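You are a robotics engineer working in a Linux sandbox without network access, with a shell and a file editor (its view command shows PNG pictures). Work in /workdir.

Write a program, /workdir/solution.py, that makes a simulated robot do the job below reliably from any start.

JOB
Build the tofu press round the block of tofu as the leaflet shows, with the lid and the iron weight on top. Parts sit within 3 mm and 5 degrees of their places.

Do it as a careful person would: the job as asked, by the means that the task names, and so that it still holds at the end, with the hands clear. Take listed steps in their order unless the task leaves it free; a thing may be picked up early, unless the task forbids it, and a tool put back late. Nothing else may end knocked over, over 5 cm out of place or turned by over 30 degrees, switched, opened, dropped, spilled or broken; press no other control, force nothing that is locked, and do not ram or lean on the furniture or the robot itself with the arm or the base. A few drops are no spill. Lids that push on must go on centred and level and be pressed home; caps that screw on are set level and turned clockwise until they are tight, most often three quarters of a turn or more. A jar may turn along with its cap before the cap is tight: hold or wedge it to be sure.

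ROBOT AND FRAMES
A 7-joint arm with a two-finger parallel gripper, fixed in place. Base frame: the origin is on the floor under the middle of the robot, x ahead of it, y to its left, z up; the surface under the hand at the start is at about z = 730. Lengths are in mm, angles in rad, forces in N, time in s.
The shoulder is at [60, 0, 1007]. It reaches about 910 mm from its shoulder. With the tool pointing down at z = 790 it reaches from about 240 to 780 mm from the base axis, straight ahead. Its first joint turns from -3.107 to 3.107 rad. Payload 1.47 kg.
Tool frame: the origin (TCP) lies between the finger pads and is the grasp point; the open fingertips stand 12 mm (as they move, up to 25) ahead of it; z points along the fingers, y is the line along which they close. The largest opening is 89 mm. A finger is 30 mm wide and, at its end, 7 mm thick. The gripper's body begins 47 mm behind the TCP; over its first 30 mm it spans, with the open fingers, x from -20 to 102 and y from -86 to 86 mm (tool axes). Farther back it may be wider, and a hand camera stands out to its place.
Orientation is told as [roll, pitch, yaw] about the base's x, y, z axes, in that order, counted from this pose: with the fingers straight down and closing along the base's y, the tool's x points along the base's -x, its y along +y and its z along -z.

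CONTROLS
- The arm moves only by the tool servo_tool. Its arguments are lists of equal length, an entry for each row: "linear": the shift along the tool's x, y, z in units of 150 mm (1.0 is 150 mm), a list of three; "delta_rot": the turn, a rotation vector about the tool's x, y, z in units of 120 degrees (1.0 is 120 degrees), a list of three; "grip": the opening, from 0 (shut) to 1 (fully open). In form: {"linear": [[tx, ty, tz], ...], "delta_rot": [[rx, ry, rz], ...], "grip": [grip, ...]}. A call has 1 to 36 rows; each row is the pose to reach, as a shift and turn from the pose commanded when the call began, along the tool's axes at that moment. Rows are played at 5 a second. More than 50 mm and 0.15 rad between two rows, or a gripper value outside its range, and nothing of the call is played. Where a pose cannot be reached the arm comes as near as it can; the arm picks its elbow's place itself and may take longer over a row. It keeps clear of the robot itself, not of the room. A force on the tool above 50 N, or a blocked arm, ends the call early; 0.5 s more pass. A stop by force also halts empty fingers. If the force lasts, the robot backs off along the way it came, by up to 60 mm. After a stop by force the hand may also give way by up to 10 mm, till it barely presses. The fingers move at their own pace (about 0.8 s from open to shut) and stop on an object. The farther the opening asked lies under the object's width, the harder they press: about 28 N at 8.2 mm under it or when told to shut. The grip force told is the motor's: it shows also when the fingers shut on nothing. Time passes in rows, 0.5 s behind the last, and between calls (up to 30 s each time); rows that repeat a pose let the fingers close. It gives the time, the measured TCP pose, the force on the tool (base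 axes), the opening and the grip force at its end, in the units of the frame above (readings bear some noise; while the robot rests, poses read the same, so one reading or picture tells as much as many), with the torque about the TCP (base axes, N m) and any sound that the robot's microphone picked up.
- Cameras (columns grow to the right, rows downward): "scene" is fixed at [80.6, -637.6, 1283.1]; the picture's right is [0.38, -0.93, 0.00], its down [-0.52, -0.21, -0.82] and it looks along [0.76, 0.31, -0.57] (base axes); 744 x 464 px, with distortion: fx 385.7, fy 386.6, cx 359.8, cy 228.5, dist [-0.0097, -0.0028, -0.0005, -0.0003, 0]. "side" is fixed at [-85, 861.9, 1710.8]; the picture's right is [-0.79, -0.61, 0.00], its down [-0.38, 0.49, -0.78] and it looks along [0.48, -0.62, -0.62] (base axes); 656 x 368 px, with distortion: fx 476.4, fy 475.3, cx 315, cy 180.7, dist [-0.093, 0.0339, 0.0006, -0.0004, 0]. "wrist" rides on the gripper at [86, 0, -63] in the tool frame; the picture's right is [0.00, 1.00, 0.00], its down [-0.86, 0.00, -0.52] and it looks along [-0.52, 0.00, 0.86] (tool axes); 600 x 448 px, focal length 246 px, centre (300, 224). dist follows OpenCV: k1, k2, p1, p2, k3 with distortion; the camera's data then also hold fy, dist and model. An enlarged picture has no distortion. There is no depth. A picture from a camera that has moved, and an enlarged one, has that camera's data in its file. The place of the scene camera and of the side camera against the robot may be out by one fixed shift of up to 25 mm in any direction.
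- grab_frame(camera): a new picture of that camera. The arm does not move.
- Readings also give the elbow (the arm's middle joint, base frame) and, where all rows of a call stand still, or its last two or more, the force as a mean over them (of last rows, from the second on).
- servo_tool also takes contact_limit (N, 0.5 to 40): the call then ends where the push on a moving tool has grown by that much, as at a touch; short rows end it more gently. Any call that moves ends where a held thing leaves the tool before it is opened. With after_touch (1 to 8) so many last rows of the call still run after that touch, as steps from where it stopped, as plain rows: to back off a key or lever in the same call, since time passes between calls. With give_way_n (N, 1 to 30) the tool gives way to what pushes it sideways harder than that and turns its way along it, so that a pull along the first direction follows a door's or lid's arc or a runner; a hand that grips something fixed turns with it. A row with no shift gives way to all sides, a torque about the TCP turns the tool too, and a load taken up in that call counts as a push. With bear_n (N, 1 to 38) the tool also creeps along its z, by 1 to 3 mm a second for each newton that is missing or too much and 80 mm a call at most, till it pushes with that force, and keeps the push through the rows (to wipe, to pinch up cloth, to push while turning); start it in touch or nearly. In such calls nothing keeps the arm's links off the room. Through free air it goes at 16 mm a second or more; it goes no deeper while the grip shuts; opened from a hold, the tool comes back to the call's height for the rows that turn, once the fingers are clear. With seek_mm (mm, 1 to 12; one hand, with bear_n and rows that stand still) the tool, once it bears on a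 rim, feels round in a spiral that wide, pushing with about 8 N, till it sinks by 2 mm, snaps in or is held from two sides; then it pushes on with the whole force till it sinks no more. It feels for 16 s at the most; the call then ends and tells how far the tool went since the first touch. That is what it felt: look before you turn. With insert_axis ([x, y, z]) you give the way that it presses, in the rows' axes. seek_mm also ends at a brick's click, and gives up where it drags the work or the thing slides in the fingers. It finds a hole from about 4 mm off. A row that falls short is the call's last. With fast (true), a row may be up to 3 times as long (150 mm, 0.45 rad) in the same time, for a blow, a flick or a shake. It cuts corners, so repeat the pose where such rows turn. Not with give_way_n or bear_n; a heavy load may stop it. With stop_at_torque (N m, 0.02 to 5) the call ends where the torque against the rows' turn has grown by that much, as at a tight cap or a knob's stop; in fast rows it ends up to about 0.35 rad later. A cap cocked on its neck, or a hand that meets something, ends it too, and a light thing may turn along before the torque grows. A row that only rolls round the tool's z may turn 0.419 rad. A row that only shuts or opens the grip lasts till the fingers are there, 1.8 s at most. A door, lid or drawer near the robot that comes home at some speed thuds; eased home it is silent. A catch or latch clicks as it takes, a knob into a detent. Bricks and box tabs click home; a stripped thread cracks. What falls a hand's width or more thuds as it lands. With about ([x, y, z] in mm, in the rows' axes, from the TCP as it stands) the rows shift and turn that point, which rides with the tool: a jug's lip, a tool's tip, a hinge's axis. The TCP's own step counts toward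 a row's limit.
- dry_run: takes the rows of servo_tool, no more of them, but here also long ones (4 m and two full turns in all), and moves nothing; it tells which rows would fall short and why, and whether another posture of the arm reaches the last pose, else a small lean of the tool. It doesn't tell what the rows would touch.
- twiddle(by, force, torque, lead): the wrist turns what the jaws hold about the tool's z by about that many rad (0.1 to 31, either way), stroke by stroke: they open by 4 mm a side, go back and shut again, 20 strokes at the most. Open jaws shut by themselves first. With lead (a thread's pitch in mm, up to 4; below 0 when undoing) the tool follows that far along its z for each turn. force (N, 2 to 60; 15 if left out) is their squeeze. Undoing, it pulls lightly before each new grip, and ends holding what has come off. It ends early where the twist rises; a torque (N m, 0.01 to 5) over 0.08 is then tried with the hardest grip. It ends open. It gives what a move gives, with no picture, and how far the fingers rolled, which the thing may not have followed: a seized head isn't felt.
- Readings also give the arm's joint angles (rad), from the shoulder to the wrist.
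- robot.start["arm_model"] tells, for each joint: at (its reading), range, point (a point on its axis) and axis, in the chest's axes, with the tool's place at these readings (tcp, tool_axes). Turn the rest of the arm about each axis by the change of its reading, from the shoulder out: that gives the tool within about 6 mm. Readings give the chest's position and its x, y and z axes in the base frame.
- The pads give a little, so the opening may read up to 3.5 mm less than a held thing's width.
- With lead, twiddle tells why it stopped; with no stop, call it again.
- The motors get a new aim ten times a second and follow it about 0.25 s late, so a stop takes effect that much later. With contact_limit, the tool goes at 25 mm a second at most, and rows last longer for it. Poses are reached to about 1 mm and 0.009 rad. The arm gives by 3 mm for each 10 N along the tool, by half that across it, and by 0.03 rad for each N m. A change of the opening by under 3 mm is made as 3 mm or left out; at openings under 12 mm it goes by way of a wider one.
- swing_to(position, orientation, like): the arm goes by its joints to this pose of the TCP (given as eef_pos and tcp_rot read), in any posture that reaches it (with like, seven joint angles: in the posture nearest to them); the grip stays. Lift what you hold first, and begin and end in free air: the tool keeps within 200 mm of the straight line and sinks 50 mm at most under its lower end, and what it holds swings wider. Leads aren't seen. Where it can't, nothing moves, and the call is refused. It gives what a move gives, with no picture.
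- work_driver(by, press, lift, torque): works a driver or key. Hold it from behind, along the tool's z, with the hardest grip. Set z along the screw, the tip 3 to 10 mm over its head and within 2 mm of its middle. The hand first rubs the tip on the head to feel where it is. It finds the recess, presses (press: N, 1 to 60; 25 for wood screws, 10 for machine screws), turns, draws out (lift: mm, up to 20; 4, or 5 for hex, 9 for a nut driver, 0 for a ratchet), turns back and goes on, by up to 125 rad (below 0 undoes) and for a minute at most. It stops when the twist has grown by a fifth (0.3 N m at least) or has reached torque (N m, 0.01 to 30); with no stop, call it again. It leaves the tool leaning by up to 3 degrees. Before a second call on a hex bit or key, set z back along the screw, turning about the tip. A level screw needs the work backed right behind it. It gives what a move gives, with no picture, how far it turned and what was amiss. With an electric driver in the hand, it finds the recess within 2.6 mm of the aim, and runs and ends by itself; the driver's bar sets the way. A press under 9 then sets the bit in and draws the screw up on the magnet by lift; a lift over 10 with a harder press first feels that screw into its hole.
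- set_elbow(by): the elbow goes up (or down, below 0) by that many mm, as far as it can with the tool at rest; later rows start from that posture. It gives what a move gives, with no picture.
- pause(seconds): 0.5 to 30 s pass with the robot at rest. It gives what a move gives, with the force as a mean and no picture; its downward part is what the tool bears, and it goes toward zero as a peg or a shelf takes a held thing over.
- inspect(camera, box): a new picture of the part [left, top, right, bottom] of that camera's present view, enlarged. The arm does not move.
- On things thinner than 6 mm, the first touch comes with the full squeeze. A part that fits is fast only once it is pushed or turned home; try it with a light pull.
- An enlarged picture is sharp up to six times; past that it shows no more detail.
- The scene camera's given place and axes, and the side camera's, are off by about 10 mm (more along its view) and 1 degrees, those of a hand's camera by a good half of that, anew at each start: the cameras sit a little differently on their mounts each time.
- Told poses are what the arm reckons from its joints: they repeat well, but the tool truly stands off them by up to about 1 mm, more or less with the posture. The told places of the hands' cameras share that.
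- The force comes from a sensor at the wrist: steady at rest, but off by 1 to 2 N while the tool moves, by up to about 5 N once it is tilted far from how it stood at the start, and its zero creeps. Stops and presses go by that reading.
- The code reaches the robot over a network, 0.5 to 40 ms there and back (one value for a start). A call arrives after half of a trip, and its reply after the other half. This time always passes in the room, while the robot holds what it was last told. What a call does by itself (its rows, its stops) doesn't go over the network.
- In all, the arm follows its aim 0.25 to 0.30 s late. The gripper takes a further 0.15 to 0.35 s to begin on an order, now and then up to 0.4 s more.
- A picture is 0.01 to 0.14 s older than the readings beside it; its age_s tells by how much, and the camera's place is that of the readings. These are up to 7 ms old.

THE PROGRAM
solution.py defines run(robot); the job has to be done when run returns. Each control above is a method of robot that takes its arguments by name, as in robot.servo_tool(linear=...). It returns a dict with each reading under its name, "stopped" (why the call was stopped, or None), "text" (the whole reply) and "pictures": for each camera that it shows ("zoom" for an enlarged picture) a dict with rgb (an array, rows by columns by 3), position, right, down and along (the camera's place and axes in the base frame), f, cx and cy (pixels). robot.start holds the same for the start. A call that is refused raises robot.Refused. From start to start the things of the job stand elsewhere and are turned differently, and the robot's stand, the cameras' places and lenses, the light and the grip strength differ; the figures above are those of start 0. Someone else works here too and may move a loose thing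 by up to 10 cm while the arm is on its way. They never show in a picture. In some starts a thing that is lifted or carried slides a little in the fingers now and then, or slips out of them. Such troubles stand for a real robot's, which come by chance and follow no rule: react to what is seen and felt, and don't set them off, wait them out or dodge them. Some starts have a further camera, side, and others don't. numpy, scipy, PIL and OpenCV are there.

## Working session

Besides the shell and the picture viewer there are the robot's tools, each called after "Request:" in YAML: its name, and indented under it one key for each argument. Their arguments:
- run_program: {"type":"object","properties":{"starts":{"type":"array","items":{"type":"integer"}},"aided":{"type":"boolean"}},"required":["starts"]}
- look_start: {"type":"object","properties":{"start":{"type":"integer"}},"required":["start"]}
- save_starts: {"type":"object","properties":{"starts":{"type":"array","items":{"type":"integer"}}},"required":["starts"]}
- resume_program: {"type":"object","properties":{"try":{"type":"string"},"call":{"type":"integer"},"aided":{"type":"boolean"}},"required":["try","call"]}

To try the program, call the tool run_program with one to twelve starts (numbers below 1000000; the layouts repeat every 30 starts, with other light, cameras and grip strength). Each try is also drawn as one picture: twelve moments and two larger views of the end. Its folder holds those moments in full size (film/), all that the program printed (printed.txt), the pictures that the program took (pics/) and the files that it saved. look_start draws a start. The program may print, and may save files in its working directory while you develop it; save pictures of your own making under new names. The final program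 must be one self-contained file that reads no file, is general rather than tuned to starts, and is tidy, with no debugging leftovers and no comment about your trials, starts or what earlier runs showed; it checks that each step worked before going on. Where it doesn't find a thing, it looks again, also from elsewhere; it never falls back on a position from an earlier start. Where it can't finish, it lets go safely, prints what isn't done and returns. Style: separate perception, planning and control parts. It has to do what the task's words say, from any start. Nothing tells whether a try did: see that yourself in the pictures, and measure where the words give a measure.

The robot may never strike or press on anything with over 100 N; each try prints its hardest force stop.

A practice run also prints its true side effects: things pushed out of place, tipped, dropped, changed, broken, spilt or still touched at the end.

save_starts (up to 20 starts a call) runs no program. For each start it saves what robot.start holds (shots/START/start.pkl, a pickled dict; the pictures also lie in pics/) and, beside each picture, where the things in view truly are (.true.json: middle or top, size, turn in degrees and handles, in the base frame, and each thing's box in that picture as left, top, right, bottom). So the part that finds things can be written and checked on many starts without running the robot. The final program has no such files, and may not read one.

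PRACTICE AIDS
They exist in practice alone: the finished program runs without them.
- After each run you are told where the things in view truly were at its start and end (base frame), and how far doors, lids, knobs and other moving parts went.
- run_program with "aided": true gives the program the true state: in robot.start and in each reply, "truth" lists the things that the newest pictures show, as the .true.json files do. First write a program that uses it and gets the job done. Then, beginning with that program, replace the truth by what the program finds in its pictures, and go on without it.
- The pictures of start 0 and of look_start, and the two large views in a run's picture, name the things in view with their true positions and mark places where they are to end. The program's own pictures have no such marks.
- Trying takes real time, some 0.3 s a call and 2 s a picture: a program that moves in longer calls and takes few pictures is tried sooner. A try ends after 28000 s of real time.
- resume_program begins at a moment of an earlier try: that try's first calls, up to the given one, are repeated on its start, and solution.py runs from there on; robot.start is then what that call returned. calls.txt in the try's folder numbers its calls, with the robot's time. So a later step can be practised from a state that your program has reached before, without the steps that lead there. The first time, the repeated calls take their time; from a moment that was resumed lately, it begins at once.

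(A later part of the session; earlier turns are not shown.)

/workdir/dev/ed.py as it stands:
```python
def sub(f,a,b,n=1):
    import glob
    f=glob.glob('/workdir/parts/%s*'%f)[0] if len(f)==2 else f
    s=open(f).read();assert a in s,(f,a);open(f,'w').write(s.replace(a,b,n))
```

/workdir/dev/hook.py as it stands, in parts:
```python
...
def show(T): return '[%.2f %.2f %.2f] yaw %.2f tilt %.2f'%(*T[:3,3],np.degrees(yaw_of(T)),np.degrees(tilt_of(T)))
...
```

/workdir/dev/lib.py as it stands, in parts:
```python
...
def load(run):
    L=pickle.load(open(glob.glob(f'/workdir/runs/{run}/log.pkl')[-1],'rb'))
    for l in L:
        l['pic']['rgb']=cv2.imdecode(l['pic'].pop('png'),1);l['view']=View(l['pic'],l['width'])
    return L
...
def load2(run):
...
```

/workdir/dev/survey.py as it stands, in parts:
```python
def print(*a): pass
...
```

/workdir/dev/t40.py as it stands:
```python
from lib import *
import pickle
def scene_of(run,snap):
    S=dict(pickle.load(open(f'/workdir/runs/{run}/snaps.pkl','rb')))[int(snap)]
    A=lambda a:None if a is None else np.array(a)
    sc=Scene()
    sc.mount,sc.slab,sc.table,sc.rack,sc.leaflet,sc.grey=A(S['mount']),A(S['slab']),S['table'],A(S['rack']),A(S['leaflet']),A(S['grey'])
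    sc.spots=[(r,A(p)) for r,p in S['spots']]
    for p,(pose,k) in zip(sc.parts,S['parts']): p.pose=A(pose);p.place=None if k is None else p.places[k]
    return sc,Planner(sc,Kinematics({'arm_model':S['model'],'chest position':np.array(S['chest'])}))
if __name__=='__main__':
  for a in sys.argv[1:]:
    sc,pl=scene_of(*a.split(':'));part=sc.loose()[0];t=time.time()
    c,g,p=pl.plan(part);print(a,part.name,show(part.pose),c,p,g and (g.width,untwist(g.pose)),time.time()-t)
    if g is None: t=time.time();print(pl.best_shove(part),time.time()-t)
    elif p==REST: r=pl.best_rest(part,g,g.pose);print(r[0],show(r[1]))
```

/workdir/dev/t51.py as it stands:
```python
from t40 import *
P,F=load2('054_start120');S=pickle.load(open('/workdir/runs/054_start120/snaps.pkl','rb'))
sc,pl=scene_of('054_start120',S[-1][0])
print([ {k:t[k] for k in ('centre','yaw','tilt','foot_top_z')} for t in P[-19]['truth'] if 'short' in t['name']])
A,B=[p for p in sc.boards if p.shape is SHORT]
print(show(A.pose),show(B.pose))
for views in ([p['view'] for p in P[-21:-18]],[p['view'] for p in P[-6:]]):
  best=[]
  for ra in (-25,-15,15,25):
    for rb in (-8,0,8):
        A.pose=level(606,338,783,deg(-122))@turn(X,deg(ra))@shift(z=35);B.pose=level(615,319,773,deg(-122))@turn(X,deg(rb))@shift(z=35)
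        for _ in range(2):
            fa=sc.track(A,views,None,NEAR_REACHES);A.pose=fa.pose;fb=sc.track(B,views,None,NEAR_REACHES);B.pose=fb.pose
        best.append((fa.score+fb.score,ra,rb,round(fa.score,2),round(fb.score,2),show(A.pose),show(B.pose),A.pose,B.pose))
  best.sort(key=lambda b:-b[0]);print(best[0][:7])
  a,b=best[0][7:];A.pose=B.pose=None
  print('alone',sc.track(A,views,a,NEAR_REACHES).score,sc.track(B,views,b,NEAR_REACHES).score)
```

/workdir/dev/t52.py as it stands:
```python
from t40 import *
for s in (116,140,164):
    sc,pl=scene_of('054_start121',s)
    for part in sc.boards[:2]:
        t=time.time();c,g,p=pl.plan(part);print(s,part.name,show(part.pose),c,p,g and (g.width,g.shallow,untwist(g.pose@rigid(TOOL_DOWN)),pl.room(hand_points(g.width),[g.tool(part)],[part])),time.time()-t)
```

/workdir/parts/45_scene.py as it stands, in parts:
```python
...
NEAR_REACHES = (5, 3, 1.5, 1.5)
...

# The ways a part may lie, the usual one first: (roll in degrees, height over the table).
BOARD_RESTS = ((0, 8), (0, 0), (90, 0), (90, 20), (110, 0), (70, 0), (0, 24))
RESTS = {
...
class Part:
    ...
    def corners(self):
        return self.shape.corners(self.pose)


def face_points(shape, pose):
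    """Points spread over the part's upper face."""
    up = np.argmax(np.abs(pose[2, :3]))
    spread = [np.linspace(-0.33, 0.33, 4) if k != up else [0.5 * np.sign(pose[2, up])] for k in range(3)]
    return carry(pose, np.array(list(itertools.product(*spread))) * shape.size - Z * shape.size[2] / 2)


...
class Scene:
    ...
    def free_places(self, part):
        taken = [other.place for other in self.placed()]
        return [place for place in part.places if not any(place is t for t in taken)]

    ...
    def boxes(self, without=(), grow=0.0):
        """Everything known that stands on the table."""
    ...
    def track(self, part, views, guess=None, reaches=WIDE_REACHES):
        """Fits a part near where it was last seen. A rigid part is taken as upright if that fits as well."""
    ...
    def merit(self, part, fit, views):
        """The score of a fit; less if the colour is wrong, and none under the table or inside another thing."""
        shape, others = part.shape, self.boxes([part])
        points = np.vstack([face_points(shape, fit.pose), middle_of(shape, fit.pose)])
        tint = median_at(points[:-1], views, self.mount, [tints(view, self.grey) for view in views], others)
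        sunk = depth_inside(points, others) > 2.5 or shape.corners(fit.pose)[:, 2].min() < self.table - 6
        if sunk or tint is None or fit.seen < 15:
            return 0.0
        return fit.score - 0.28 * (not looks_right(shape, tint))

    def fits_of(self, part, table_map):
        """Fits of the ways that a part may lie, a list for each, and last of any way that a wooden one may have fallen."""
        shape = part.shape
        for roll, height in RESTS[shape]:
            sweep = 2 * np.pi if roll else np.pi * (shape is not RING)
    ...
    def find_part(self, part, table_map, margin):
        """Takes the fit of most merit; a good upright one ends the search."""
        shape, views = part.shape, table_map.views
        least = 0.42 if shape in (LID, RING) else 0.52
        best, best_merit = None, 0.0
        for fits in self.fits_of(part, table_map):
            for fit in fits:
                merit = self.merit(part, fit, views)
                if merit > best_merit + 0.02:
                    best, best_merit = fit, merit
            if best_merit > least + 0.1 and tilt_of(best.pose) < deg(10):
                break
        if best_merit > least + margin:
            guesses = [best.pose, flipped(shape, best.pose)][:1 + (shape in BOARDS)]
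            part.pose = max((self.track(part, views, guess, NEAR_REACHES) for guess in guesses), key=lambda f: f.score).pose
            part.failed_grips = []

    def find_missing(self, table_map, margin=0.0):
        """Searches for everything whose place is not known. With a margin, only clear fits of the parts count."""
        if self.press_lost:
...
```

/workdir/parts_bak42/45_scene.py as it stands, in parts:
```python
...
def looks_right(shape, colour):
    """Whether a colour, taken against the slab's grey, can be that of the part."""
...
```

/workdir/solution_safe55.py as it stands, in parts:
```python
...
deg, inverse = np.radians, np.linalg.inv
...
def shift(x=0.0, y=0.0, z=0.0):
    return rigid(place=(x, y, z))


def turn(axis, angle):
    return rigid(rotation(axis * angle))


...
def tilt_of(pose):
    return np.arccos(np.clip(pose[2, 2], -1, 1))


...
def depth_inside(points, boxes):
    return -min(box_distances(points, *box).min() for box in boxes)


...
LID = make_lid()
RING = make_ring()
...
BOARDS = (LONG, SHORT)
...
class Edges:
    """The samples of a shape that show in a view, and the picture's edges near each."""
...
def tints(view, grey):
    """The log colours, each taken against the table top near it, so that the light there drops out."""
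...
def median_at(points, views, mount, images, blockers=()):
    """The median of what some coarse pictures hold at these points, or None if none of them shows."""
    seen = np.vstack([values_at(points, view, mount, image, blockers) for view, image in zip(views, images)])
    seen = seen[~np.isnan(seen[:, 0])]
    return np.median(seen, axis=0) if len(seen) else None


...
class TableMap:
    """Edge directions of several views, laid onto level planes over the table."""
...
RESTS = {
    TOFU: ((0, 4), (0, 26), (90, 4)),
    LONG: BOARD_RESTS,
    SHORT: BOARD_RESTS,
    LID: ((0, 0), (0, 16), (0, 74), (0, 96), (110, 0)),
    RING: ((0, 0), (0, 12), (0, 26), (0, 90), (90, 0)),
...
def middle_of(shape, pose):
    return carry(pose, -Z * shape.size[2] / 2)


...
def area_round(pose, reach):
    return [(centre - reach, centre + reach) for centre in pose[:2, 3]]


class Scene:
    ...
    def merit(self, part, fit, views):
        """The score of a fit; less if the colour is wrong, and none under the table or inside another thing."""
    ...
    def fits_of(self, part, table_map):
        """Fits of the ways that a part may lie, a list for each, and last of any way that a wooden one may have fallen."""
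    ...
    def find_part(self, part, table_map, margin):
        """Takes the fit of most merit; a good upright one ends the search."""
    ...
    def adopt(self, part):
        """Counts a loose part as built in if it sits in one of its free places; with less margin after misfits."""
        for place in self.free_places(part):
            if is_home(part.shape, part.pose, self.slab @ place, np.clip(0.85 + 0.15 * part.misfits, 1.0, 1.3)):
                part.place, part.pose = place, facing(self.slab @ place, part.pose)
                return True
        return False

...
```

```bash
cd /workdir/dev && cat > t53.py <<'P'
from t40 import *
run=sys.argv[1];snap=int(sys.argv[2]);a,b=int(sys.argv[3]),int(sys.argv[4]);which=[int(x) for x in sys.argv[5].split(',')]
P,F=load2(run)
sc,pl=scene_of(run,snap)
views=[p['view'] for p in P if a<=p['n']<=b and not p['zoom']]
print(len(views),[p['n'] for p in P if a-30<=p['n']<=b+30 and not p['zoom']])
for t in [p for p in P if p['n']<=b][-1]['truth']:
    if 'board' in t['name']: print({k:t.get(k) for k in ('name','centre','yaw','tilt','foot_top_z')})
c=sc.parts[which[0]].pose
for k in which: sc.parts[k].pose=None
tm=TableMap(views,sc.mount,area_round(c,250))
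for k in which:
    part=sc.parts[k];t=time.time()
    for rest,fits in zip(list(RESTS[part.shape])+['wood'],sc.fits_of(part,tm)):
        ms=[(sc.merit(part,f,views),f) for f in fits]
        if ms:
            m,f=max(ms,key=lambda x:x[0]);print('   ',rest,'%.2f %.2f'%(m,f.score),middle_of(part.shape,f.pose),show(f.pose),'%.1f'%(time.time()-t))
    sc.find_part(part,tm,0.1);print(part.name,part.pose is not None and (middle_of(part.shape,part.pose),show(part.pose)))
P
grep -n "views_round\|survey\|SNAP" ../runs/054_start120/log.txt | tail; sed -n 292,305p ../runs/054_start120/log.txt | cut -c1-150; grep -n "views_round\|survey\|SNAP\|Trouble" ../runs/054_start121/log.txt | head -14
```

```text
105:SNAP 68
151:SNAP 105
196:SNAP 141
224:> views_round short board
249:> survey short board
276:SNAP 192
297:> views_round short board
318:> survey short board
337:> survey short board
355:> survey short board
! Trouble in take the short board is not between the fingers
> recover short board
   #205 servo rows 2  t370.0 pos [613.2 332.8 828. ] F [-0.2  0.7 -0.2] w 20.9 gf 0.0   err (-0.13 -0.10 0.18 | -0.30 -0.00 0.16)
   #206 servo rows 10 {'contact_limit': 10.0} t372.6 pos [621.6 327.  866.7] F [-0.7  0.8 -0.2] w 20.9 gf 0.1   err (0.23 0.06 0.16 | -0.30 -0.00 0.16
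> take_stock short board
> views_round short board
   #207 servo rows 7  t374.6 pos [621.3 326.7 949.5] F [-0.2  0.2 -0.4] w 20.9 gf 0.0   err (-0.24 0.01 0.35 | -0.23 -0.00 0.12)
   #208 servo rows 20  t379.3 pos [ 614.4  327.9 1032.6] F [ 0.5  1.2 -0.6] w 13.6 gf 0.1   err (0.40 -0.12 0.10 | -0.01 -0.08 -0.27)
   #211 servo rows 15  t384.2 pos [ 616.9  344.  1032. ] F [ 0.7  0.7 -0.4] w 13.6 gf 0.1   err (0.25 -0.57 0.73 | 0.13 -0.12 -0.21)
   #214 servo rows 15  t389.2 pos [ 602.4  349.4 1032.7] F [ 0.6  0.8 -0.5] w 13.6 gf 0.0   err (0.42 0.13 -0.01 | 0.11 -0.15 -0.20)
  fit351 forget_moved rack sc 0.80 n 540 [633.08 307.54 748.75] yaw -121.64 tilt 0.00 d (0.24 -1.93 0.15 | 0.00 0.00 -0.97) 
  fit352 track short board sc 0.33 n 239 [614.55 318.58 809.85] yaw -118.38 tilt 2.88 d (0.20 2.40 1.92 | -1.78 2.21 3.11) 
  fit353 track short board sc 0.30 n 240 [614.27 319.39 808.82] yaw -118.69 tilt 0.04 d (-0.35 1.74 0.88 | -0.03 0.02 2.76) 
  fit354 track short board sc 0.46 n 370 [607.69 337.40 836.16] yaw -121.51 tilt 6.73 d (-1.25 -1.10 16.16 | 2.90 -1.93 0.69) 
2:> survey 
79:SNAP 36
116:SNAP 68
137:> views_round long board
162:> survey long board
194:SNAP 116
208:! Trouble in take the long board is not between the fingers
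213:> views_round long board
225:SNAP 140
239:! Trouble in take the long board is not between the fingers
244:> views_round long board
256:SNAP 164
270:! Trouble in take the long board is not between the fingers
275:> views_round long board
```

```bash
cd /workdir/dev && export PYTHONPATH=$PYTHONPATH:/workdir:/workdir/dev && python3 /tmp/e1.py && python3 t52.py && python3 t53.py 054_start120 192 207 216 3,4; python3 t53.py 054_start121 116 86 100 2 2>&1 | tail -22
```

```text
116 long board [588.66 464.71 816.23] yaw 118.36 tilt 6.33 30.929659931343135 insert (9, False, array([-20.   ,   0.   ,   9.324,   0.   ,   0.   ,   0.   ]), np.float64(-0.8109006818756939)) 1.2940318584442139
116 long board [579.12 461.80 802.82] yaw 118.34 tilt 45.86 185.83098836851434 rest (np.float64(17.6), True, array([-76.2  ,  24.425, -20.854,  -1.337,   1.337,   1.122]), np.float64(6.8156188395092965)) 2.0059072971343994
140 long board [588.45 464.95 816.31] yaw 118.43 tilt 7.32 166.69294705148522 rest (np.float64(9.0), True, array([-55.54 ,   0.   ,  15.998,   0.   ,  -0.524,   0.   ]), np.float64(0.8218848157858614)) 2.892402410507202
140 long board [578.97 462.30 803.52] yaw 118.35 tilt 45.47 186.08107543502763 rest (np.float64(17.6), True, array([-76.2  ,  24.425, -20.854,  -1.337,   1.337,   1.122]), np.float64(6.504766648263954)) 1.9149127006530762
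164 long board [588.65 465.31 816.43] yaw 118.38 tilt 7.18 34.68411185646066 insert (9, False, array([-21.105,   0.   ,  10.362,   0.   ,  -0.087,   0.   ]), np.float64(-0.98256763121136)) 1.1245410442352295
164 long board [579.12 462.41 803.20] yaw 118.34 tilt 45.79 186.00655431317585 rest (np.float64(17.6), True, array([-76.2  ,  24.425, -20.854,  -1.337,   1.337,   1.122]), np.float64(6.593021317129713)) 1.9653561115264893
3 [178, 182, 185, 188, 192, 210, 213, 216, 221, 224, 228, 231, 234, 238, 242, 245]
{'name': 'long mould board', 'centre': [693.0, 16.0, 787.0], 'yaw': -114.0, 'tilt': 0, 'foot_top_z': [748.0, 826.0]}
{'name': 'short mould board', 'centre': [606.0, 338.0, 783.0], 'yaw': -122.0, 'tilt': 27, 'foot_top_z': [750.0, 816.0]}
{'name': 'long mould board', 'centre': [626.0, 46.0, 787.0], 'yaw': -114.0, 'tilt': 0, 'foot_top_z': [748.0, 826.0]}
{'name': 'short mould board', 'centre': [615.0, 319.0, 773.0], 'yaw': -122.0, 'tilt': 8, 'foot_top_z': [738.0, 809.0]}
{'name': 'board holder', 'centre': [634.0, 308.0, 740.0], 'yaw': -122.0, 'tilt': 0, 'foot_top_z': [730.0, 750.0]}
    (0, 8) 0.38 0.38 [619.273 316.061 772.783] [619.28 316.05 807.78] yaw 57.00 tilt 0.01 0.4
    (0, 0) 0.32 0.32 [576.858 357.023 762.993] [576.86 357.02 797.99] yaw 58.42 tilt 0.01 0.8
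    (90, 0) 0.00 0.91 [570.438 279.514 734.304] [552.11 249.69 734.25] yaw -31.57 tilt 90.09 1.0
    (90, 20) 0.86 0.86 [571.24  281.332 747.332] [552.91 251.51 747.46] yaw -31.56 tilt 89.79 1.4
    (110, 0) 0.00 0.94 [675.722 249.289 736.542] [647.15 267.05 726.90] yaw -121.85 tilt 105.99 2.0
    (70, 0) 0.00 0.72 [570.608 280.297 738.113] [552.59 251.35 746.02] yaw -32.06 tilt 76.95 2.3
    (0, 24) 0.31 0.31 [613.35  333.488 782.78 ] [612.53 335.40 817.72] yaw 57.61 tilt 3.41 2.7
    (22, 18) 0.52 0.52 [610.08  322.158 775.069] [619.11 316.06 808.33] yaw 58.20 tilt 18.14 3.1
    (45, 16) 0.41 0.41 [604.695 338.57  784.86 ] [625.70 325.66 809.70] yaw 58.35 tilt 44.78 3.5
    wood 0.29 0.29 [598.793 341.773 805.057] [628.47 325.14 813.28] yaw -120.57 tilt 76.42 5.0
short board (array([571.27 , 281.931, 743.971]), '[589.91 311.54 744.68] yaw -32.21 tilt 88.84')
    (0, 8) 0.38 0.38 [619.273 316.061 772.783] [619.28 316.05 807.78] yaw 57.00 tilt 0.01 0.3
    (0, 0) 0.32 0.32 [576.858 357.023 762.993] [576.86 357.02 797.99] yaw 58.42 tilt 0.01 0.6
    (90, 0) 0.00 0.91 [570.438 279.514 734.304] [552.11 249.69 734.25] yaw -31.57 tilt 90.09 0.8
    (90, 20) 0.86 0.86 [571.24  281.332 747.332] [552.91 251.51 747.46] yaw -31.56 tilt 89.79 1.1
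    (110, 0) 0.00 0.94 [675.722 249.289 736.542] [647.15 267.05 726.90] yaw -121.85 tilt 105.99 1.5
    (70, 0) 0.00 0.72 [570.608 280.297 738.113] [552.59 251.35 746.02] yaw -32.06 tilt 76.95 1.8
    (0, 24) 0.31 0.31 [613.35  333.488 782.78 ] [612.53 335.40 817.72] yaw 57.61 tilt 3.41 2.2
    (22, 18) 0.52 0.52 [610.08  322.158 775.069] [619.11 316.06 808.33] yaw 58.20 tilt 18.14 2.5
    (45, 16) 0.41 0.41 [604.695 338.57  784.86 ] [625.70 325.66 809.70] yaw 58.35 tilt 44.78 2.9
    wood 0.33 0.33 [601.813 338.333 776.568] [620.33 320.30 800.17] yaw 55.82 tilt 47.60 4.3
short board (array([570.266, 282.269, 746.375]), '[552.10 252.47 743.75] yaw -31.44 tilt 94.31')
4 [88, 91, 94, 99, 102, 106, 109, 112, 116]
{'name': 'long mould board', 'centre': [555.0, 450.0, 775.0], 'yaw': -61.0, 'tilt': 45, 'foot_top_z': [745.0, 806.0]}
{'name': 'short mould board', 'centre': [443.0, 386.0, 773.0], 'yaw': -61.0, 'tilt': 0, 'foot_top_z': [738.0, 808.0]}
{'name': 'long mould board', 'centre': [584.0, 463.0, 777.0], 'yaw': -61.0, 'tilt': 8, 'foot_top_z': [738.0, 816.0]}
{'name': 'short mould board', 'centre': [489.0, 411.0, 773.0], 'yaw': -61.0, 'tilt': 0, 'foot_top_z': [738.0, 808.0]}
    (0, 8) 0.58 0.58 [588.272 464.831 777.278] [588.26 464.83 816.28] yaw 118.34 tilt 0.02 0.8
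    (0, 0) 0.58 0.58 [588.369 464.833 777.012] [588.36 464.83 816.01] yaw 118.37 tilt 0.02 1.6
    (90, 0) 0.00 0.23 [579.102 424.089 728.954] [613.09 442.84 732.67] yaw 118.95 tilt 84.53 1.9
    (90, 20) 0.34 0.34 [562.21  453.414 754.426] [596.39 471.96 757.45] yaw 118.43 tilt 85.55 2.6
    (110, 0) 0.00 0.48 [561.628 452.414 745.695] [595.20 470.35 737.18] yaw 118.06 tilt 102.62 3.2
    (70, 0) 0.20 0.20 [547.304 390.036 755.065] [568.06 357.20 758.55] yaw 32.38 tilt 84.87 3.6
    (0, 24) 0.20 0.20 [488.008 432.381 788.009] [486.93 433.12 826.99] yaw 119.36 tilt 1.92 4.3
    (22, 18) 0.51 0.51 [578.042 459.361 779.196] [588.85 465.04 816.23] yaw 118.44 tilt 18.25 4.9
    (45, 16) 0.44 0.44 [565.469 453.858 788.84 ] [589.52 466.52 816.81] yaw 118.43 tilt 44.18 5.4
    wood 0.54 0.54 [556.288 449.414 778.307] [582.12 463.29 804.02] yaw -61.79 tilt 48.76 8.8
long board False
```

```bash
cd /workdir/dev && export PYTHONPATH=$PYTHONPATH:/workdir:/workdir/dev && cat ../parts/30_fit.py ../parts/35_colour.py; sed -i "s/print('   ',rest,'%.2f %.2f'%(m,f.score)/print('   ',rest,'%.2f %.2f n%.0f'%(m,f.score,f.seen)/" t53.py; python3 t53.py 054_start120 192 207 216 3,4 | sed -n 7,17p
```

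```text
# =============================================================================
# Perception: fitting part models to the edges in hand camera pictures
# =============================================================================

NOMINAL_MOUNT = rigid(rotation(Z * deg(90)) @ rotation(X * deg(-31.13)), (86.2, 0.0, -62.5))
FIXED = 1e-5


class View:
    """A picture of the hand camera with the tool pose that it was taken from."""

    def __init__(self, picture, opening):
        axes = np.array([picture[k] for k in ("right", "down", "along")]).T
        told = rigid(Rotation.from_matrix(axes).as_matrix(), picture["position"])
        self.tool = told @ inverse(NOMINAL_MOUNT)
        self.opening = opening
        self.f = picture["f"]
        self.centre = np.array([picture["cx"], picture["cy"]]) - 0.5
        self.rgb = np.asarray(picture["rgb"])
        self.size = np.array(self.rgb.shape[1::-1])
        self.blurs = {}
        self.tints = None
        self.load = []

    def covers(self, grow):
        """The boxes of the fingers, and of what they carry in a view of other things."""
        return finger_boxes(self.tool, self.opening, grow) + self.load

    def blurred(self, sigma):
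        if sigma not in self.blurs:
            self.blurs[sigma] = cv2.GaussianBlur(self.rgb.astype(np.float32), (0, 0), sigma)
        return self.blurs[sigma]

    def project(self, mount, points):
        """Pixels and depths of points of the base frame."""
        local = carry(inverse(self.tool @ mount), points)
        depth = np.maximum(local[..., 2], 1e-3)
        return local[..., :2] / depth[..., None] * self.f + self.centre, depth

    def inside(self, pixels, margin=2):
        return np.all((pixels >= margin) & (pixels <= self.size - 1 - margin), axis=-1)

    def colours(self, pixels, sigma):
        grid = np.clip(pixels, -10, 5000).astype(np.float32)
        return cv2.remap(self.blurred(sigma), grid[..., 0], grid[..., 1], cv2.INTER_LINEAR,
                         borderMode=cv2.BORDER_REPLICATE)


def hidden(points, eye, boxes):
    """Which points lie behind one of the boxes, as seen from the eye."""
    result = np.zeros(len(points), bool)
    for pose, half in boxes:
        local = (points - pose[:3, 3]) @ pose[:3, :3]
        ray = (eye - pose[:3, 3]) @ pose[:3, :3] - local
        ray[np.abs(ray) < 1e-9] = 1e-9
        a, b = (-half - local) / ray, (half - local) / ray
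        enter, leave = np.minimum(a, b).max(1), np.maximum(a, b).min(1)
        result |= (enter < leave) & (leave > 0) & (enter < 1)
    return result


class Edges:
    """The samples of a shape that show in a view, and the picture's edges near each."""

    STEPS = 14
    CHOICES = 3

    def __init__(self, view, mount, shape, pose, blockers):
        self.view = view
        eye = (view.tool @ mount)[:3, 3]
        point, tangent, first, second, bright = (shape.samples[:, i:i + 3] for i in range(0, 15, 3))
        radius, as_outline, as_crease, tone = shape.samples[:, 15:].T
        sight = unit(carry(inverse(pose), eye) - point)
        shows_first, shows_second = dots(first, sight) > 0.07, dots(second, sight) > 0.07
        outline = shows_first != shows_second
        weight = outline * as_outline + (shows_first & shows_second) * as_crease
        across = unit(np.cross(tangent, sight))
        across *= np.where(dots(across, first + second) < 0, -1, 1)[:, None]
        point = point + across * radius[:, None]
        bright = bright - across * (tone * (outline & ~bright.any(1)))[:, None]

        world = carry(pose, point)
        pixels, depth = view.project(mount, world)
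        keep = (weight > 0) & (depth > 20) & view.inside(pixels, 4) & (np.abs(dots(tangent, sight)) < 0.97)
        boxes = shape.boxes(pose, -1.3) + view.covers(2.0) + list(blockers)
        keep[keep] = ~hidden(world[keep], eye, boxes)

        self.points, self.weight, self.pixels = point[keep], weight[keep], pixels[keep]
        self.scale = depth[keep] / view.f
        along = unit(view.project(mount, carry(pose, (point + 0.1 * tangent)[keep]))[0] - self.pixels)
        self.along, self.normal = along, along[:, ::-1] * (1, -1)
        lit = view.project(mount, carry(pose, (point + 0.1 * bright)[keep]))[0] - self.pixels
        self.polarity = np.sign(dots(lit, self.normal)) * bright[keep].any(1)

    def __len__(self):
        return len(self.points)

    def search(self, reach):
        """Finds the strongest picture edges within reach (mm) across each sample."""
        span = np.maximum(reach / self.scale, 4.0)
        pace = span / self.STEPS
        sigma = min((0.8, 1.3, 2.0, 3.0), key=lambda s: abs(s - np.median(pace)))
        ticks = np.arange(-self.STEPS - 1, self.STEPS + 2)
        line = self.pixels[:, None] + self.normal[:, None] * (pace[:, None] * ticks)[..., None]
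        side = self.along[:, None] * 2.0 * sigma
        profile = sum(self.view.colours(line + side * k, sigma) for k in (-1, 0, 1)) / 3
        slope = np.gradient(profile, axis=1) * (2.5 * np.hypot(sigma, 0.7) / pace)[:, None, None]
        contrast = np.linalg.norm(slope, axis=2) / (np.linalg.norm(profile, axis=2).mean(1, keepdims=True) + 25)
        wrong_way = slope[..., 0] * self.polarity[:, None] < 0
        contrast = np.where(wrong_way, 0.15 * contrast, contrast)
        before, here, after = contrast[:, :-2], contrast[:, 1:-1], contrast[:, 2:]
        peak = (here > before) & (here >= after) & self.view.inside(line[:, 1:-1])
        nudge = 0.5 * (before - after) / np.minimum(before - 2 * here + after, -1e-9)
        best = np.argsort(-here * peak, axis=1)[:, :self.CHOICES]
        strength = np.take_along_axis(here * peak, best, 1)
        self.offsets = np.take_along_axis(ticks[1:-1] + np.clip(nudge, -1, 1), best, 1) * pace[:, None]
        self.trust = strength ** 2 / (strength ** 2 + 0.06 ** 2) * np.sqrt(strength / (strength[:, :1] + 1e-9))

    def misses(self, mount, pose, tolerance):
        """For each sample, the distance (mm) to its likeliest edge and how well that fits."""
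        moved = dots(self.view.project(mount, carry(pose, self.points))[0] - self.pixels, self.normal)
        miss = (self.offsets - moved[:, None]) * self.scale[:, None]
        spread = np.maximum(tolerance, 0.8 * self.scale)[:, None]
        support = self.trust / (1 + (miss / spread) ** 2) ** 2
        best = np.argmax(support, axis=1)[:, None]
        return np.take_along_axis(miss, best, 1)[:, 0], np.take_along_axis(support, best, 1)[:, 0]

    def jacobian(self, mount, pose):
        """How the samples move across their edges (mm) with the part's and the mount's twist."""
        relative = inverse(self.view.tool @ mount) @ pose
        local = carry(relative, self.points)
        push = np.c_[self.normal, -dots(self.normal, local[:, :2]) / local[:, 2]]
        own = push @ relative[:3, :3]
        return np.c_[own, np.cross(self.points, own), -push, -np.cross(local, push)]


class Fit:
    """A fitted pose.

    Its score is the share of the visible edges that were found, or less if those
    that fix it lengthways or sideways are missing.
    """

    def __init__(self, pose, mount, score, seen):
        self.pose, self.mount, self.score, self.seen = pose, mount, score, seen


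def fit_shape(shape, guess, views, mount, freedom, blockers=(), reaches=(6, 3, 1.5, 1.5),
              mount_freedom=(FIXED,) * 6, anchor=None):
    """Refines a pose, and the camera mount if that is free, until model and pictures agree.

    Freedoms are the standard deviations of the twists about the anchor (or the guess).
    """
    stiffness = 1 / np.r_[freedom, mount_freedom] ** 2
    anchor = guess if anchor is None else anchor
    pose, first_mount, found = guess, mount, []
    for reach in reaches:
        found = [e for e in (Edges(v, mount, shape, pose, blockers) for v in views) if len(e) >= 6]
        if not found:
            return Fit(guess, first_mount, 0.0, 0.0)
        for edges in found:
            edges.search(reach)
        for tolerance in (0.7 * reach, 0.45 * reach, 0.3 * reach):
            strain = np.r_[untwist(inverse(anchor) @ pose), untwist(inverse(first_mount) @ mount)]
            normal, pull = np.diag(stiffness), -stiffness * strain
            for edges in found:
                miss, support = edges.misses(mount, pose, tolerance)
                noise = 0.2 ** 2 + (0.4 * edges.scale) ** 2 + (0.15 * tolerance) ** 2
                jacobian = edges.jacobian(mount, pose)
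                weighted = jacobian.T * (0.25 * edges.weight * support / noise)
                normal += weighted @ jacobian
                pull += weighted @ miss
            step = np.linalg.solve(normal, pull)
            pose, mount = pose @ twist(step[:6]), mount @ twist(step[6:])
    weights = np.vstack([e.weight[:, None] * np.c_[np.ones(len(e)), e.jacobian(mount, pose)[:, :2] ** 2] for e in found])
    shares = np.concatenate([e.misses(mount, pose, 1.2)[1] for e in found]) @ weights / (weights.sum(0) + 1e-9)
    return Fit(pose, mount, min(shares[0], 0.15 + shares[1:].min()), weights[:, 0].sum())


def hand_eye(views, sightings, guess):
    """The mount and the slab's level pose that explain where the slab seemed to be in each view.

    Returns them with the remaining error in mm.
    """
    marks = np.array([(x, y, 0) for x in (-80, 80) for y in (-40, 40)])
    seen = [view.project(NOMINAL_MOUNT, carry(pose, marks))[0] for view, pose in zip(views, sightings)]
    spread = np.array([6, 6, 6, 0.008, 0.008, 0.008, 20, 20, 0.5, 0.1])

    def errors(x):
        mount, points = NOMINAL_MOUNT @ twist(x[:6]), carry(guess @ level(*x[6:]), marks)
        shown = [view.project(mount, points) for view in views]
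        return np.ravel([(p - q) * depth[:, None] / v.f for (p, depth), q, v in zip(shown, seen, views)])

    x = optimize.least_squares(lambda x: np.r_[errors(x) / 0.4, x / spread], np.zeros(10), x_scale="jac").x
    return NOMINAL_MOUNT @ twist(x[:6]), guess @ level(*x[6:]), errors(x).std()
# =============================================================================
# Perception: colours
# =============================================================================

COARSE = 2


def log_colours(view):
    """A coarse picture of log brightness, redness and blueness."""
    red, green, blue = np.moveaxis(np.log(view.blurred(0.8)[::COARSE, ::COARSE] + 4), 2, 0)
    return np.dstack([green, red - green, blue - green])


def table_mask(view, grey):
    """Where the green table top shows, judged against the slab's grey in a way that holds in warm and in cold light."""
    green = (log_colours(view) - grey) @ (0, 1, 0.5) < -0.14
    return cv2.erode(green.astype(np.float32), np.ones((3, 3)))


def tints(view, grey):
    """The log colours, each taken against the table top near it, so that the light there drops out."""
    if view.tints is None:
        colours, bare = log_colours(view), table_mask(view, grey)
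        small = cv2.resize(np.dstack([colours * bare[..., None], bare]), None, fx=0.25, fy=0.25, interpolation=cv2.INTER_AREA)
        near = cv2.resize(sum(cv2.GaussianBlur(small, (0, 0), s) / s ** 2 for s in (2, 6, 20)), bare.shape[::-1])
        view.tints = colours - near[..., :3] / (near[..., 3:] + 1e-12)
    return view.tints


def looks_like_wood(bright, red, blue):
    return (bright > -0.95) & (red > 0.17) & (red < 0.48) & ((red - blue > 0.17) | (bright > 0.7))


def looks_right(shape, tint):
    """Whether a tint can be that of the part."""
    bright, red, blue = tint
    if shape is RING:
        return bright < -0.45
    if shape is TOFU:
        return 0.1 < red < 0.31 and -0.06 < red - blue < 0.35 and bright + 2 * (red - blue) > 0.38
    return looks_like_wood(*tint)


def values_at(points, view, mount, image, blockers=()):
    """What a coarse picture holds at some points, a row for each; NaN where they do not show."""
    pixels, depth = view.project(mount, points)
    boxes = view.covers(3.0) + list(blockers)
    free = view.inside(pixels) & (depth > 20) & ~hidden(points, (view.tool @ mount)[:3, 3], boxes)
    column, row = np.round(pixels * free[:, None] / COARSE).astype(int).T
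    return np.where(free[:, None], image[row, column].reshape(len(points), -1), np.nan)


def median_at(points, views, mount, images, blockers=()):
    """The median of what some coarse pictures hold at these points, or None if none of them shows."""
    seen = np.vstack([values_at(points, view, mount, image, blockers) for view, image in zip(views, images)])
    seen = seen[~np.isnan(seen[:, 0])]
    return np.median(seen, axis=0) if len(seen) else None
    (0, 8) 0.38 0.38 n262 [619.273 316.061 772.783] [619.28 316.05 807.78] yaw 57.00 tilt 0.01 0.3
    (0, 0) 0.32 0.32 n279 [576.858 357.023 762.993] [576.86 357.02 797.99] yaw 58.42 tilt 0.01 0.7
    (90, 0) 0.00 0.91 n24 [570.438 279.514 734.304] [552.11 249.69 734.25] yaw -31.57 tilt 90.09 0.9
    (90, 20) 0.86 0.86 n56 [571.24  281.332 747.332] [552.91 251.51 747.46] yaw -31.56 tilt 89.79 1.2
    (110, 0) 0.00 0.94 n43 [675.722 249.289 736.542] [647.15 267.05 726.90] yaw -121.85 tilt 105.99 1.7
    (70, 0) 0.00 0.72 n122 [570.608 280.297 738.113] [552.59 251.35 746.02] yaw -32.06 tilt 76.95 1.9
    (0, 24) 0.31 0.31 n330 [613.35  333.488 782.78 ] [612.53 335.40 817.72] yaw 57.61 tilt 3.41 2.3
    (22, 18) 0.52 0.52 n308 [610.08  322.158 775.069] [619.11 316.06 808.33] yaw 58.20 tilt 18.14 2.7
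    (45, 16) 0.41 0.41 n500 [604.695 338.57  784.86 ] [625.70 325.66 809.70] yaw 58.35 tilt 44.78 3.0
    wood 0.29 0.29 n468 [598.793 341.773 805.057] [628.47 325.14 813.28] yaw -120.57 tilt 76.42 4.3
short board (array([571.27 , 281.931, 743.971]), '[589.91 311.54 744.68] yaw -32.21 tilt 88.84')
```

```bash
cd /workdir/dev && export PYTHONPATH=$PYTHONPATH:/workdir:/workdir/dev && cat > t54.py <<'P'
# ring on the peg: is it found?
from t40 import *
for run in sys.argv[1:]:
    P,F=load2(run);S=pickle.load(open(f'/workdir/runs/{run}/snaps.pkl','rb'))
    sc,pl=scene_of(run,S[-1][0])
    views=[p['view'] for p in P[-3:]]
    part=sc.ring;part.pose=None
    tm=TableMap(views,sc.mount,area_round(sc.slab,250))
    for rest,fits in zip(list(RESTS[part.shape])+['wood'],sc.fits_of(part,tm)):
        ms=[(f.score,sc.merit(part,f,views),f) for f in fits]
        if ms:
            s,m,f=max(ms,key=lambda x:x[0]);print('   ',rest,'%.2f %.2f n%.0f'%(m,f.score,f.seen),middle_of(part.shape,f.pose)-sc.slab[:3,3])
    sc.find_part(part,tm,0.1);print(run,part.pose is not None and sc.adopt(part))
P
ls ../runs | grep 053; python3 t54.py $(ls ../runs | grep 053 | head -3)
```

```text
053_start100
053_start101
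053_start102
053_start103
053_start93
053_start94
    (0, 0) 0.00 0.29 n71 [ 44.628  83.748 -12.749]
    (0, 12) 0.00 0.33 n59 [ 45.341  85.197 -17.91 ]
    (0, 26) 0.00 0.35 n90 [ 14.852 -72.8    19.201]
    (0, 90) 0.00 0.68 n164 [ 0.642  0.021 73.843]
    (90, 0) 0.00 0.39 n33 [-10.602 -76.014  -0.149]
053_start100 False
    (0, 0) 0.00 0.31 n51 [ 17.145 -94.126 -14.352]
    (0, 12) 0.00 0.22 n87 [22.759 67.755 -0.303]
    (0, 26) 0.00 0.23 n80 [ 22.288 -79.941  13.003]
    (0, 90) 0.26 0.26 n155 [14.9   -4.787 76.419]
    (90, 0) 0.00 0.37 n93 [38.62  56.076 -5.863]
053_start101 False
    (0, 0) 0.00 0.19 n118 [102.08   30.478 -11.099]
    (0, 12) -0.03 0.25 n62 [ 22.485 -50.679   3.767]
    (0, 26) 0.00 0.28 n100 [82.002 16.448 17.262]
    (0, 90) 0.00 0.79 n162 [ 0.785 -0.014 73.475]
    (90, 0) 0.00 0.39 n38 [ 18.63  -56.517 -15.247]
053_start102 False
```

```bash
cd /workdir/dev && export PYTHONPATH=$PYTHONPATH:/workdir:/workdir/dev && cat > /tmp/e2.py <<'P'
from ed import sub
sub('45','''        """The score of a fit; less if the colour is wrong, and none under the table or inside another thing."""
        shape, others = part.shape, self.boxes([part])
        points = np.vstack([face_points(shape, fit.pose), middle_of(shape, fit.pose)])
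        tint = median_at(points[:-1], views, self.mount, [tints(view, self.grey) for view in views], others)
        sunk = depth_inside(points, others) > 2.5 or shape.corners(fit.pose)[:, 2].min() < self.table - 6
        if sunk or tint is None or fit.seen < 15:
            return 0.0
        return fit.score - 0.28 * (not looks_right(shape, tint))

    def fits_of(self, part, table_map):
        """Fits of the ways that a part may lie, a list for each, and last of any way that a wooden one may have fallen."""
        shape = part.shape
        for roll''','''        """The score of a fit; less if the colour is wrong, and none if it is mostly hidden or inside another thing."""
        shape, others = part.shape, self.boxes([part])
        points = np.vstack([face_points(shape, fit.pose), middle_of(shape, fit.pose)])
        tint = median_at(points[:-1], views, self.mount, [tints(view, self.grey) for view in views], others)
        solids = self.boxes([part, LID]if False else [part, self.lid]) if shape is RING else others
        sunk = depth_inside(points, solids) > 2.5 or shape.corners(fit.pose)[:, 2].min() < self.table - 6
        in_view = sum(Edges(view, self.mount, shape, fit.pose, ()).weight.sum() for view in views)
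        if sunk or tint is None or fit.seen < max(15, 0.25 * in_view):
            return 0.0
        return fit.score - 0.28 * (not looks_right(shape, tint))

    def fits_of(self, part, table_map):
        """Lists of fits: in the part's own places, in each way that it may lie, and as a wooden one may have fallen."""
        shape = part.shape
        yield [self.track(part, table_map.views, self.slab @ place) for place in self.free_places(part)]
        for roll'''.replace("[part, LID]if False else ",""))
sub('45','''        best, best_merit = None, 0.0
        for fits in self.fits_of(part, table_map):
            for fit in fits:
                merit = self.merit(part, fit, views)
                if merit > best_merit + 0.02:
                    best, best_merit = fit, merit
            if best_merit > least + 0.1 and tilt_of(best.pose) < deg(10):
                break
        if best_merit > least + margin:
''','''        best, best_merit = None, 0.0

        def leanings():
            if shape in BOARDS and 0.3 < best_merit < 0.7:
                yield [self.track(part, views, best.pose @ step, NEAR_REACHES) for step in LEANINGS]

        for fits in itertools.chain(self.fits_of(part, table_map), leanings()):
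            for fit in fits:
                merit = self.merit(part, fit, views)
                if merit > best_merit + 0.02:
                    best, best_merit = fit, merit
            if best_merit > least + 0.1 and tilt_of(best.pose) < deg(10):
                break
        if best_merit > least + margin:
''')
sub('45','''
# The ways a part may lie''','''LEANINGS = [shift(0, y, z) @ turn(X, deg(roll)) for y in (-11, 0, 11) for z in (-9, 0, 9) for roll in range(-32, 33, 8)]

# The ways a part may lie''')
P
python3 /tmp/e2.py; grep -n "solids = self" ../parts/45_scene.py; sed -i "s/zip(list(RESTS/zip(['place']+list(RESTS/" t53.py t54.py
python3 t54.py $(ls ../runs | grep 053 ) | grep -v "^    ("; time python3 t53.py 054_start120 192 207 216 3,4 | grep -v "^    "; python3 t53.py 054_start120 192 218 238 3,4 | grep -v "^    \|^{"
```

```text
272:        solids = self.boxes([part, self.lid]) if shape is RING else others
    place 0.68 0.68 n163 [ 0.519 -0.003 73.777]
053_start100 True
    place 0.72 0.72 n163 [ 0.549 -0.61  72.735]
053_start101 True
    place 0.78 0.78 n163 [ 0.626 -0.053 73.42 ]
053_start102 True
    place 0.72 0.72 n164 [ 0.301  0.718 73.424]
053_start103 True
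    place 0.73 0.73 n155 [ 1.392 -0.113 73.581]
053_start93 True
    place 0.70 0.70 n154 [-0.332  0.205 73.372]
053_start94 True
3 [178, 182, 185, 188, 192, 210, 213, 216, 221, 224, 228, 231, 234, 238, 242, 245]
{'name': 'long mould board', 'centre': [693.0, 16.0, 787.0], 'yaw': -114.0, 'tilt': 0, 'foot_top_z': [748.0, 826.0]}
{'name': 'short mould board', 'centre': [606.0, 338.0, 783.0], 'yaw': -122.0, 'tilt': 27, 'foot_top_z': [750.0, 816.0]}
{'name': 'long mould board', 'centre': [626.0, 46.0, 787.0], 'yaw': -114.0, 'tilt': 0, 'foot_top_z': [748.0, 826.0]}
{'name': 'short mould board', 'centre': [615.0, 319.0, 773.0], 'yaw': -122.0, 'tilt': 8, 'foot_top_z': [738.0, 809.0]}
{'name': 'board holder', 'centre': [634.0, 308.0, 740.0], 'yaw': -122.0, 'tilt': 0, 'foot_top_z': [730.0, 750.0]}
short board False
short board False
6 [188, 192, 210, 213, 216, 221, 224, 228, 231, 234, 238, 242, 245, 249, 252, 255, 259, 263, 266]
short board (array([605.364, 337.578, 782.382]), '[618.88 329.25 813.58] yaw 58.42 tilt 26.97')
short board False
real	0m27.873s
user	0m28.151s
sys	0m0.815s
```

```bash
cd /workdir/dev && export PYTHONPATH=$PYTHONPATH:/workdir:/workdir/dev && python3 t53.py 054_start120 192 218 238 3,4 | grep -v "^{"; python3 t53.py 054_start120 192 207 216 3 | grep -v "^{"; python3 t51.py
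```

```text
6 [188, 192, 210, 213, 216, 221, 224, 228, 231, 234, 238, 242, 245, 249, 252, 255, 259, 263, 266]
    place 0.21 0.21 n257 [632.441 -37.574 787.664] [630.21 -30.32 821.83] yaw 159.49 tilt 12.52 0.4
    (0, 8) 0.40 0.40 n197 [618.725 316.031 771.521] [618.74 316.04 806.52] yaw 58.19 tilt 0.03 0.9
    (0, 0) 0.33 0.33 n215 [569.982 342.801 764.836] [569.98 342.80 799.84] yaw 58.21 tilt 0.01 1.4
    (90, 0) 0.00 0.92 n17 [571.377 281.756 734.15 ] [553.01 251.96 734.16] yaw -31.65 tilt 89.98 1.8
    (90, 20) 0.44 0.44 n190 [571.214 281.327 746.731] [552.89 251.54 745.34] yaw -31.71 tilt 92.27 2.3
    (110, 0) 0.00 0.53 n58 [572.195 282.987 739.096] [554.66 254.37 729.18] yaw -32.22 tilt 106.46 3.0
    (70, 0) 0.05 0.33 n158 [674.664 250.021 747.672] [645.17 268.23 752.52] yaw -121.95 tilt 82.03 3.4
    (0, 24) 0.27 0.27 n282 [614.35  334.354 787.53 ] [612.92 332.67 822.46] yaw 55.47 tilt 3.62 3.9
    (22, 18) 0.53 0.53 n268 [602.178 339.718 784.53 ] [612.22 333.56 817.49] yaw 58.32 tilt 19.66 4.4
    (45, 16) 0.44 0.44 n351 [604.68  338.225 783.973] [625.71 325.58 808.93] yaw 58.57 tilt 44.52 4.9
    wood 0.38 0.38 n356 [605.907 337.81  775.677] [629.73 323.09 796.67] yaw -121.65 tilt 53.15 7.4
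short board (array([605.364, 337.578, 782.382]), '[618.88 329.25 813.58] yaw 58.42 tilt 26.97')
    place 0.21 0.21 n257 [632.441 -37.574 787.664] [630.21 -30.32 821.83] yaw 159.49 tilt 12.52 0.3
    (0, 8) 0.40 0.40 n197 [618.725 316.031 771.521] [618.74 316.04 806.52] yaw 58.19 tilt 0.03 0.8
    (0, 0) 0.33 0.33 n215 [569.982 342.801 764.836] [569.98 342.80 799.84] yaw 58.21 tilt 0.01 1.2
    (90, 0) 0.00 0.92 n17 [571.377 281.756 734.15 ] [553.01 251.96 734.16] yaw -31.65 tilt 89.98 1.5
    (90, 20) 0.16 0.44 n190 [571.214 281.327 746.731] [552.89 251.54 745.34] yaw -31.71 tilt 92.27 1.9
    (110, 0) 0.00 0.53 n58 [572.195 282.987 739.096] [554.66 254.37 729.18] yaw -32.22 tilt 106.46 2.4
    (70, 0) 0.05 0.33 n158 [674.664 250.021 747.672] [645.17 268.23 752.52] yaw -121.95 tilt 82.03 2.8
    (0, 24) 0.27 0.27 n282 [614.35  334.354 787.53 ] [612.92 332.67 822.46] yaw 55.47 tilt 3.62 3.2
    (22, 18) 0.53 0.53 n268 [602.178 339.718 784.53 ] [612.22 333.56 817.49] yaw 58.32 tilt 19.66 3.7
    (45, 16) 0.00 0.44 n351 [604.68  338.225 783.973] [625.71 325.58 808.93] yaw 58.57 tilt 44.52 4.3
    wood 0.00 0.28 n152 [568.439 312.303 758.349] [540.94 333.66 761.91] yaw -129.86 tilt 84.16 10.8
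short board False
3 [178, 182, 185, 188, 192, 210, 213, 216, 221, 224, 228, 231, 234, 238, 242, 245]
    place 0.14 0.14 n120 [690.864  91.924 790.119] [690.87 91.93 825.12] yaw 148.10 tilt 0.00 0.3
    (0, 8) 0.38 0.38 n262 [619.273 316.061 772.783] [619.28 316.05 807.78] yaw 57.00 tilt 0.01 0.7
    (0, 0) 0.32 0.32 n279 [576.858 357.023 762.993] [576.86 357.02 797.99] yaw 58.42 tilt 0.01 1.1
    (90, 0) 0.00 0.91 n24 [570.438 279.514 734.304] [552.11 249.69 734.25] yaw -31.57 tilt 90.09 1.3
    (90, 20) 0.11 0.39 n237 [637.435 241.532 747.678] [618.87 212.03 744.59] yaw -31.91 tilt 95.07 1.7
    (110, 0) 0.00 0.94 n43 [675.722 249.289 736.542] [647.15 267.05 726.90] yaw -121.85 tilt 105.99 2.2
    (70, 0) 0.00 0.72 n122 [570.608 280.297 738.113] [552.59 251.35 746.02] yaw -32.06 tilt 76.95 2.6
    (0, 24) 0.31 0.31 n330 [613.35  333.488 782.78 ] [612.53 335.40 817.72] yaw 57.61 tilt 3.41 3.0
    (22, 18) 0.52 0.52 n308 [610.08  322.158 775.069] [619.11 316.06 808.33] yaw 58.20 tilt 18.14 3.5
    (45, 16) 0.19 0.47 n150 [688.525 135.314 774.388] [696.43 156.47 801.13] yaw 157.15 tilt 40.18 3.9
    wood 0.00 0.24 n492 [590.902 327.957 799.487] [621.00 310.36 802.54] yaw 60.21 tilt 84.99 7.6
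short board (array([608.644, 323.085, 775.887]), '[619.18 316.05 808.51] yaw 58.16 tilt 21.23')
[{'centre': [606.0, 338.0, 783.0], 'yaw': -122.0, 'tilt': 27, 'foot_top_z': [750.0, 816.0]}, {'centre': [615.0, 319.0, 773.0], 'yaw': -122.0, 'tilt': 8, 'foot_top_z': [738.0, 809.0]}]
[612.61 320.00 807.93] yaw -121.45 tilt 0.04 [605.87 337.25 819.50] yaw -122.20 tilt 0.06
(np.float64(1.5424637721390024), -25, -8, np.float64(0.73), np.float64(0.82), '[619.18 329.78 814.23] yaw -121.58 tilt 26.94', '[618.71 316.22 807.94] yaw -121.76 tilt 5.21')
alone 0.7243712120115277 0.4904721389941974
(np.float64(1.3094107189968995), -25, -8, np.float64(0.55), np.float64(0.76), '[618.52 329.40 813.76] yaw -121.64 tilt 26.79', '[618.70 315.81 806.32] yaw -121.64 tilt 8.75')
alone 0.5263517947118646 0.5361329476272078
```

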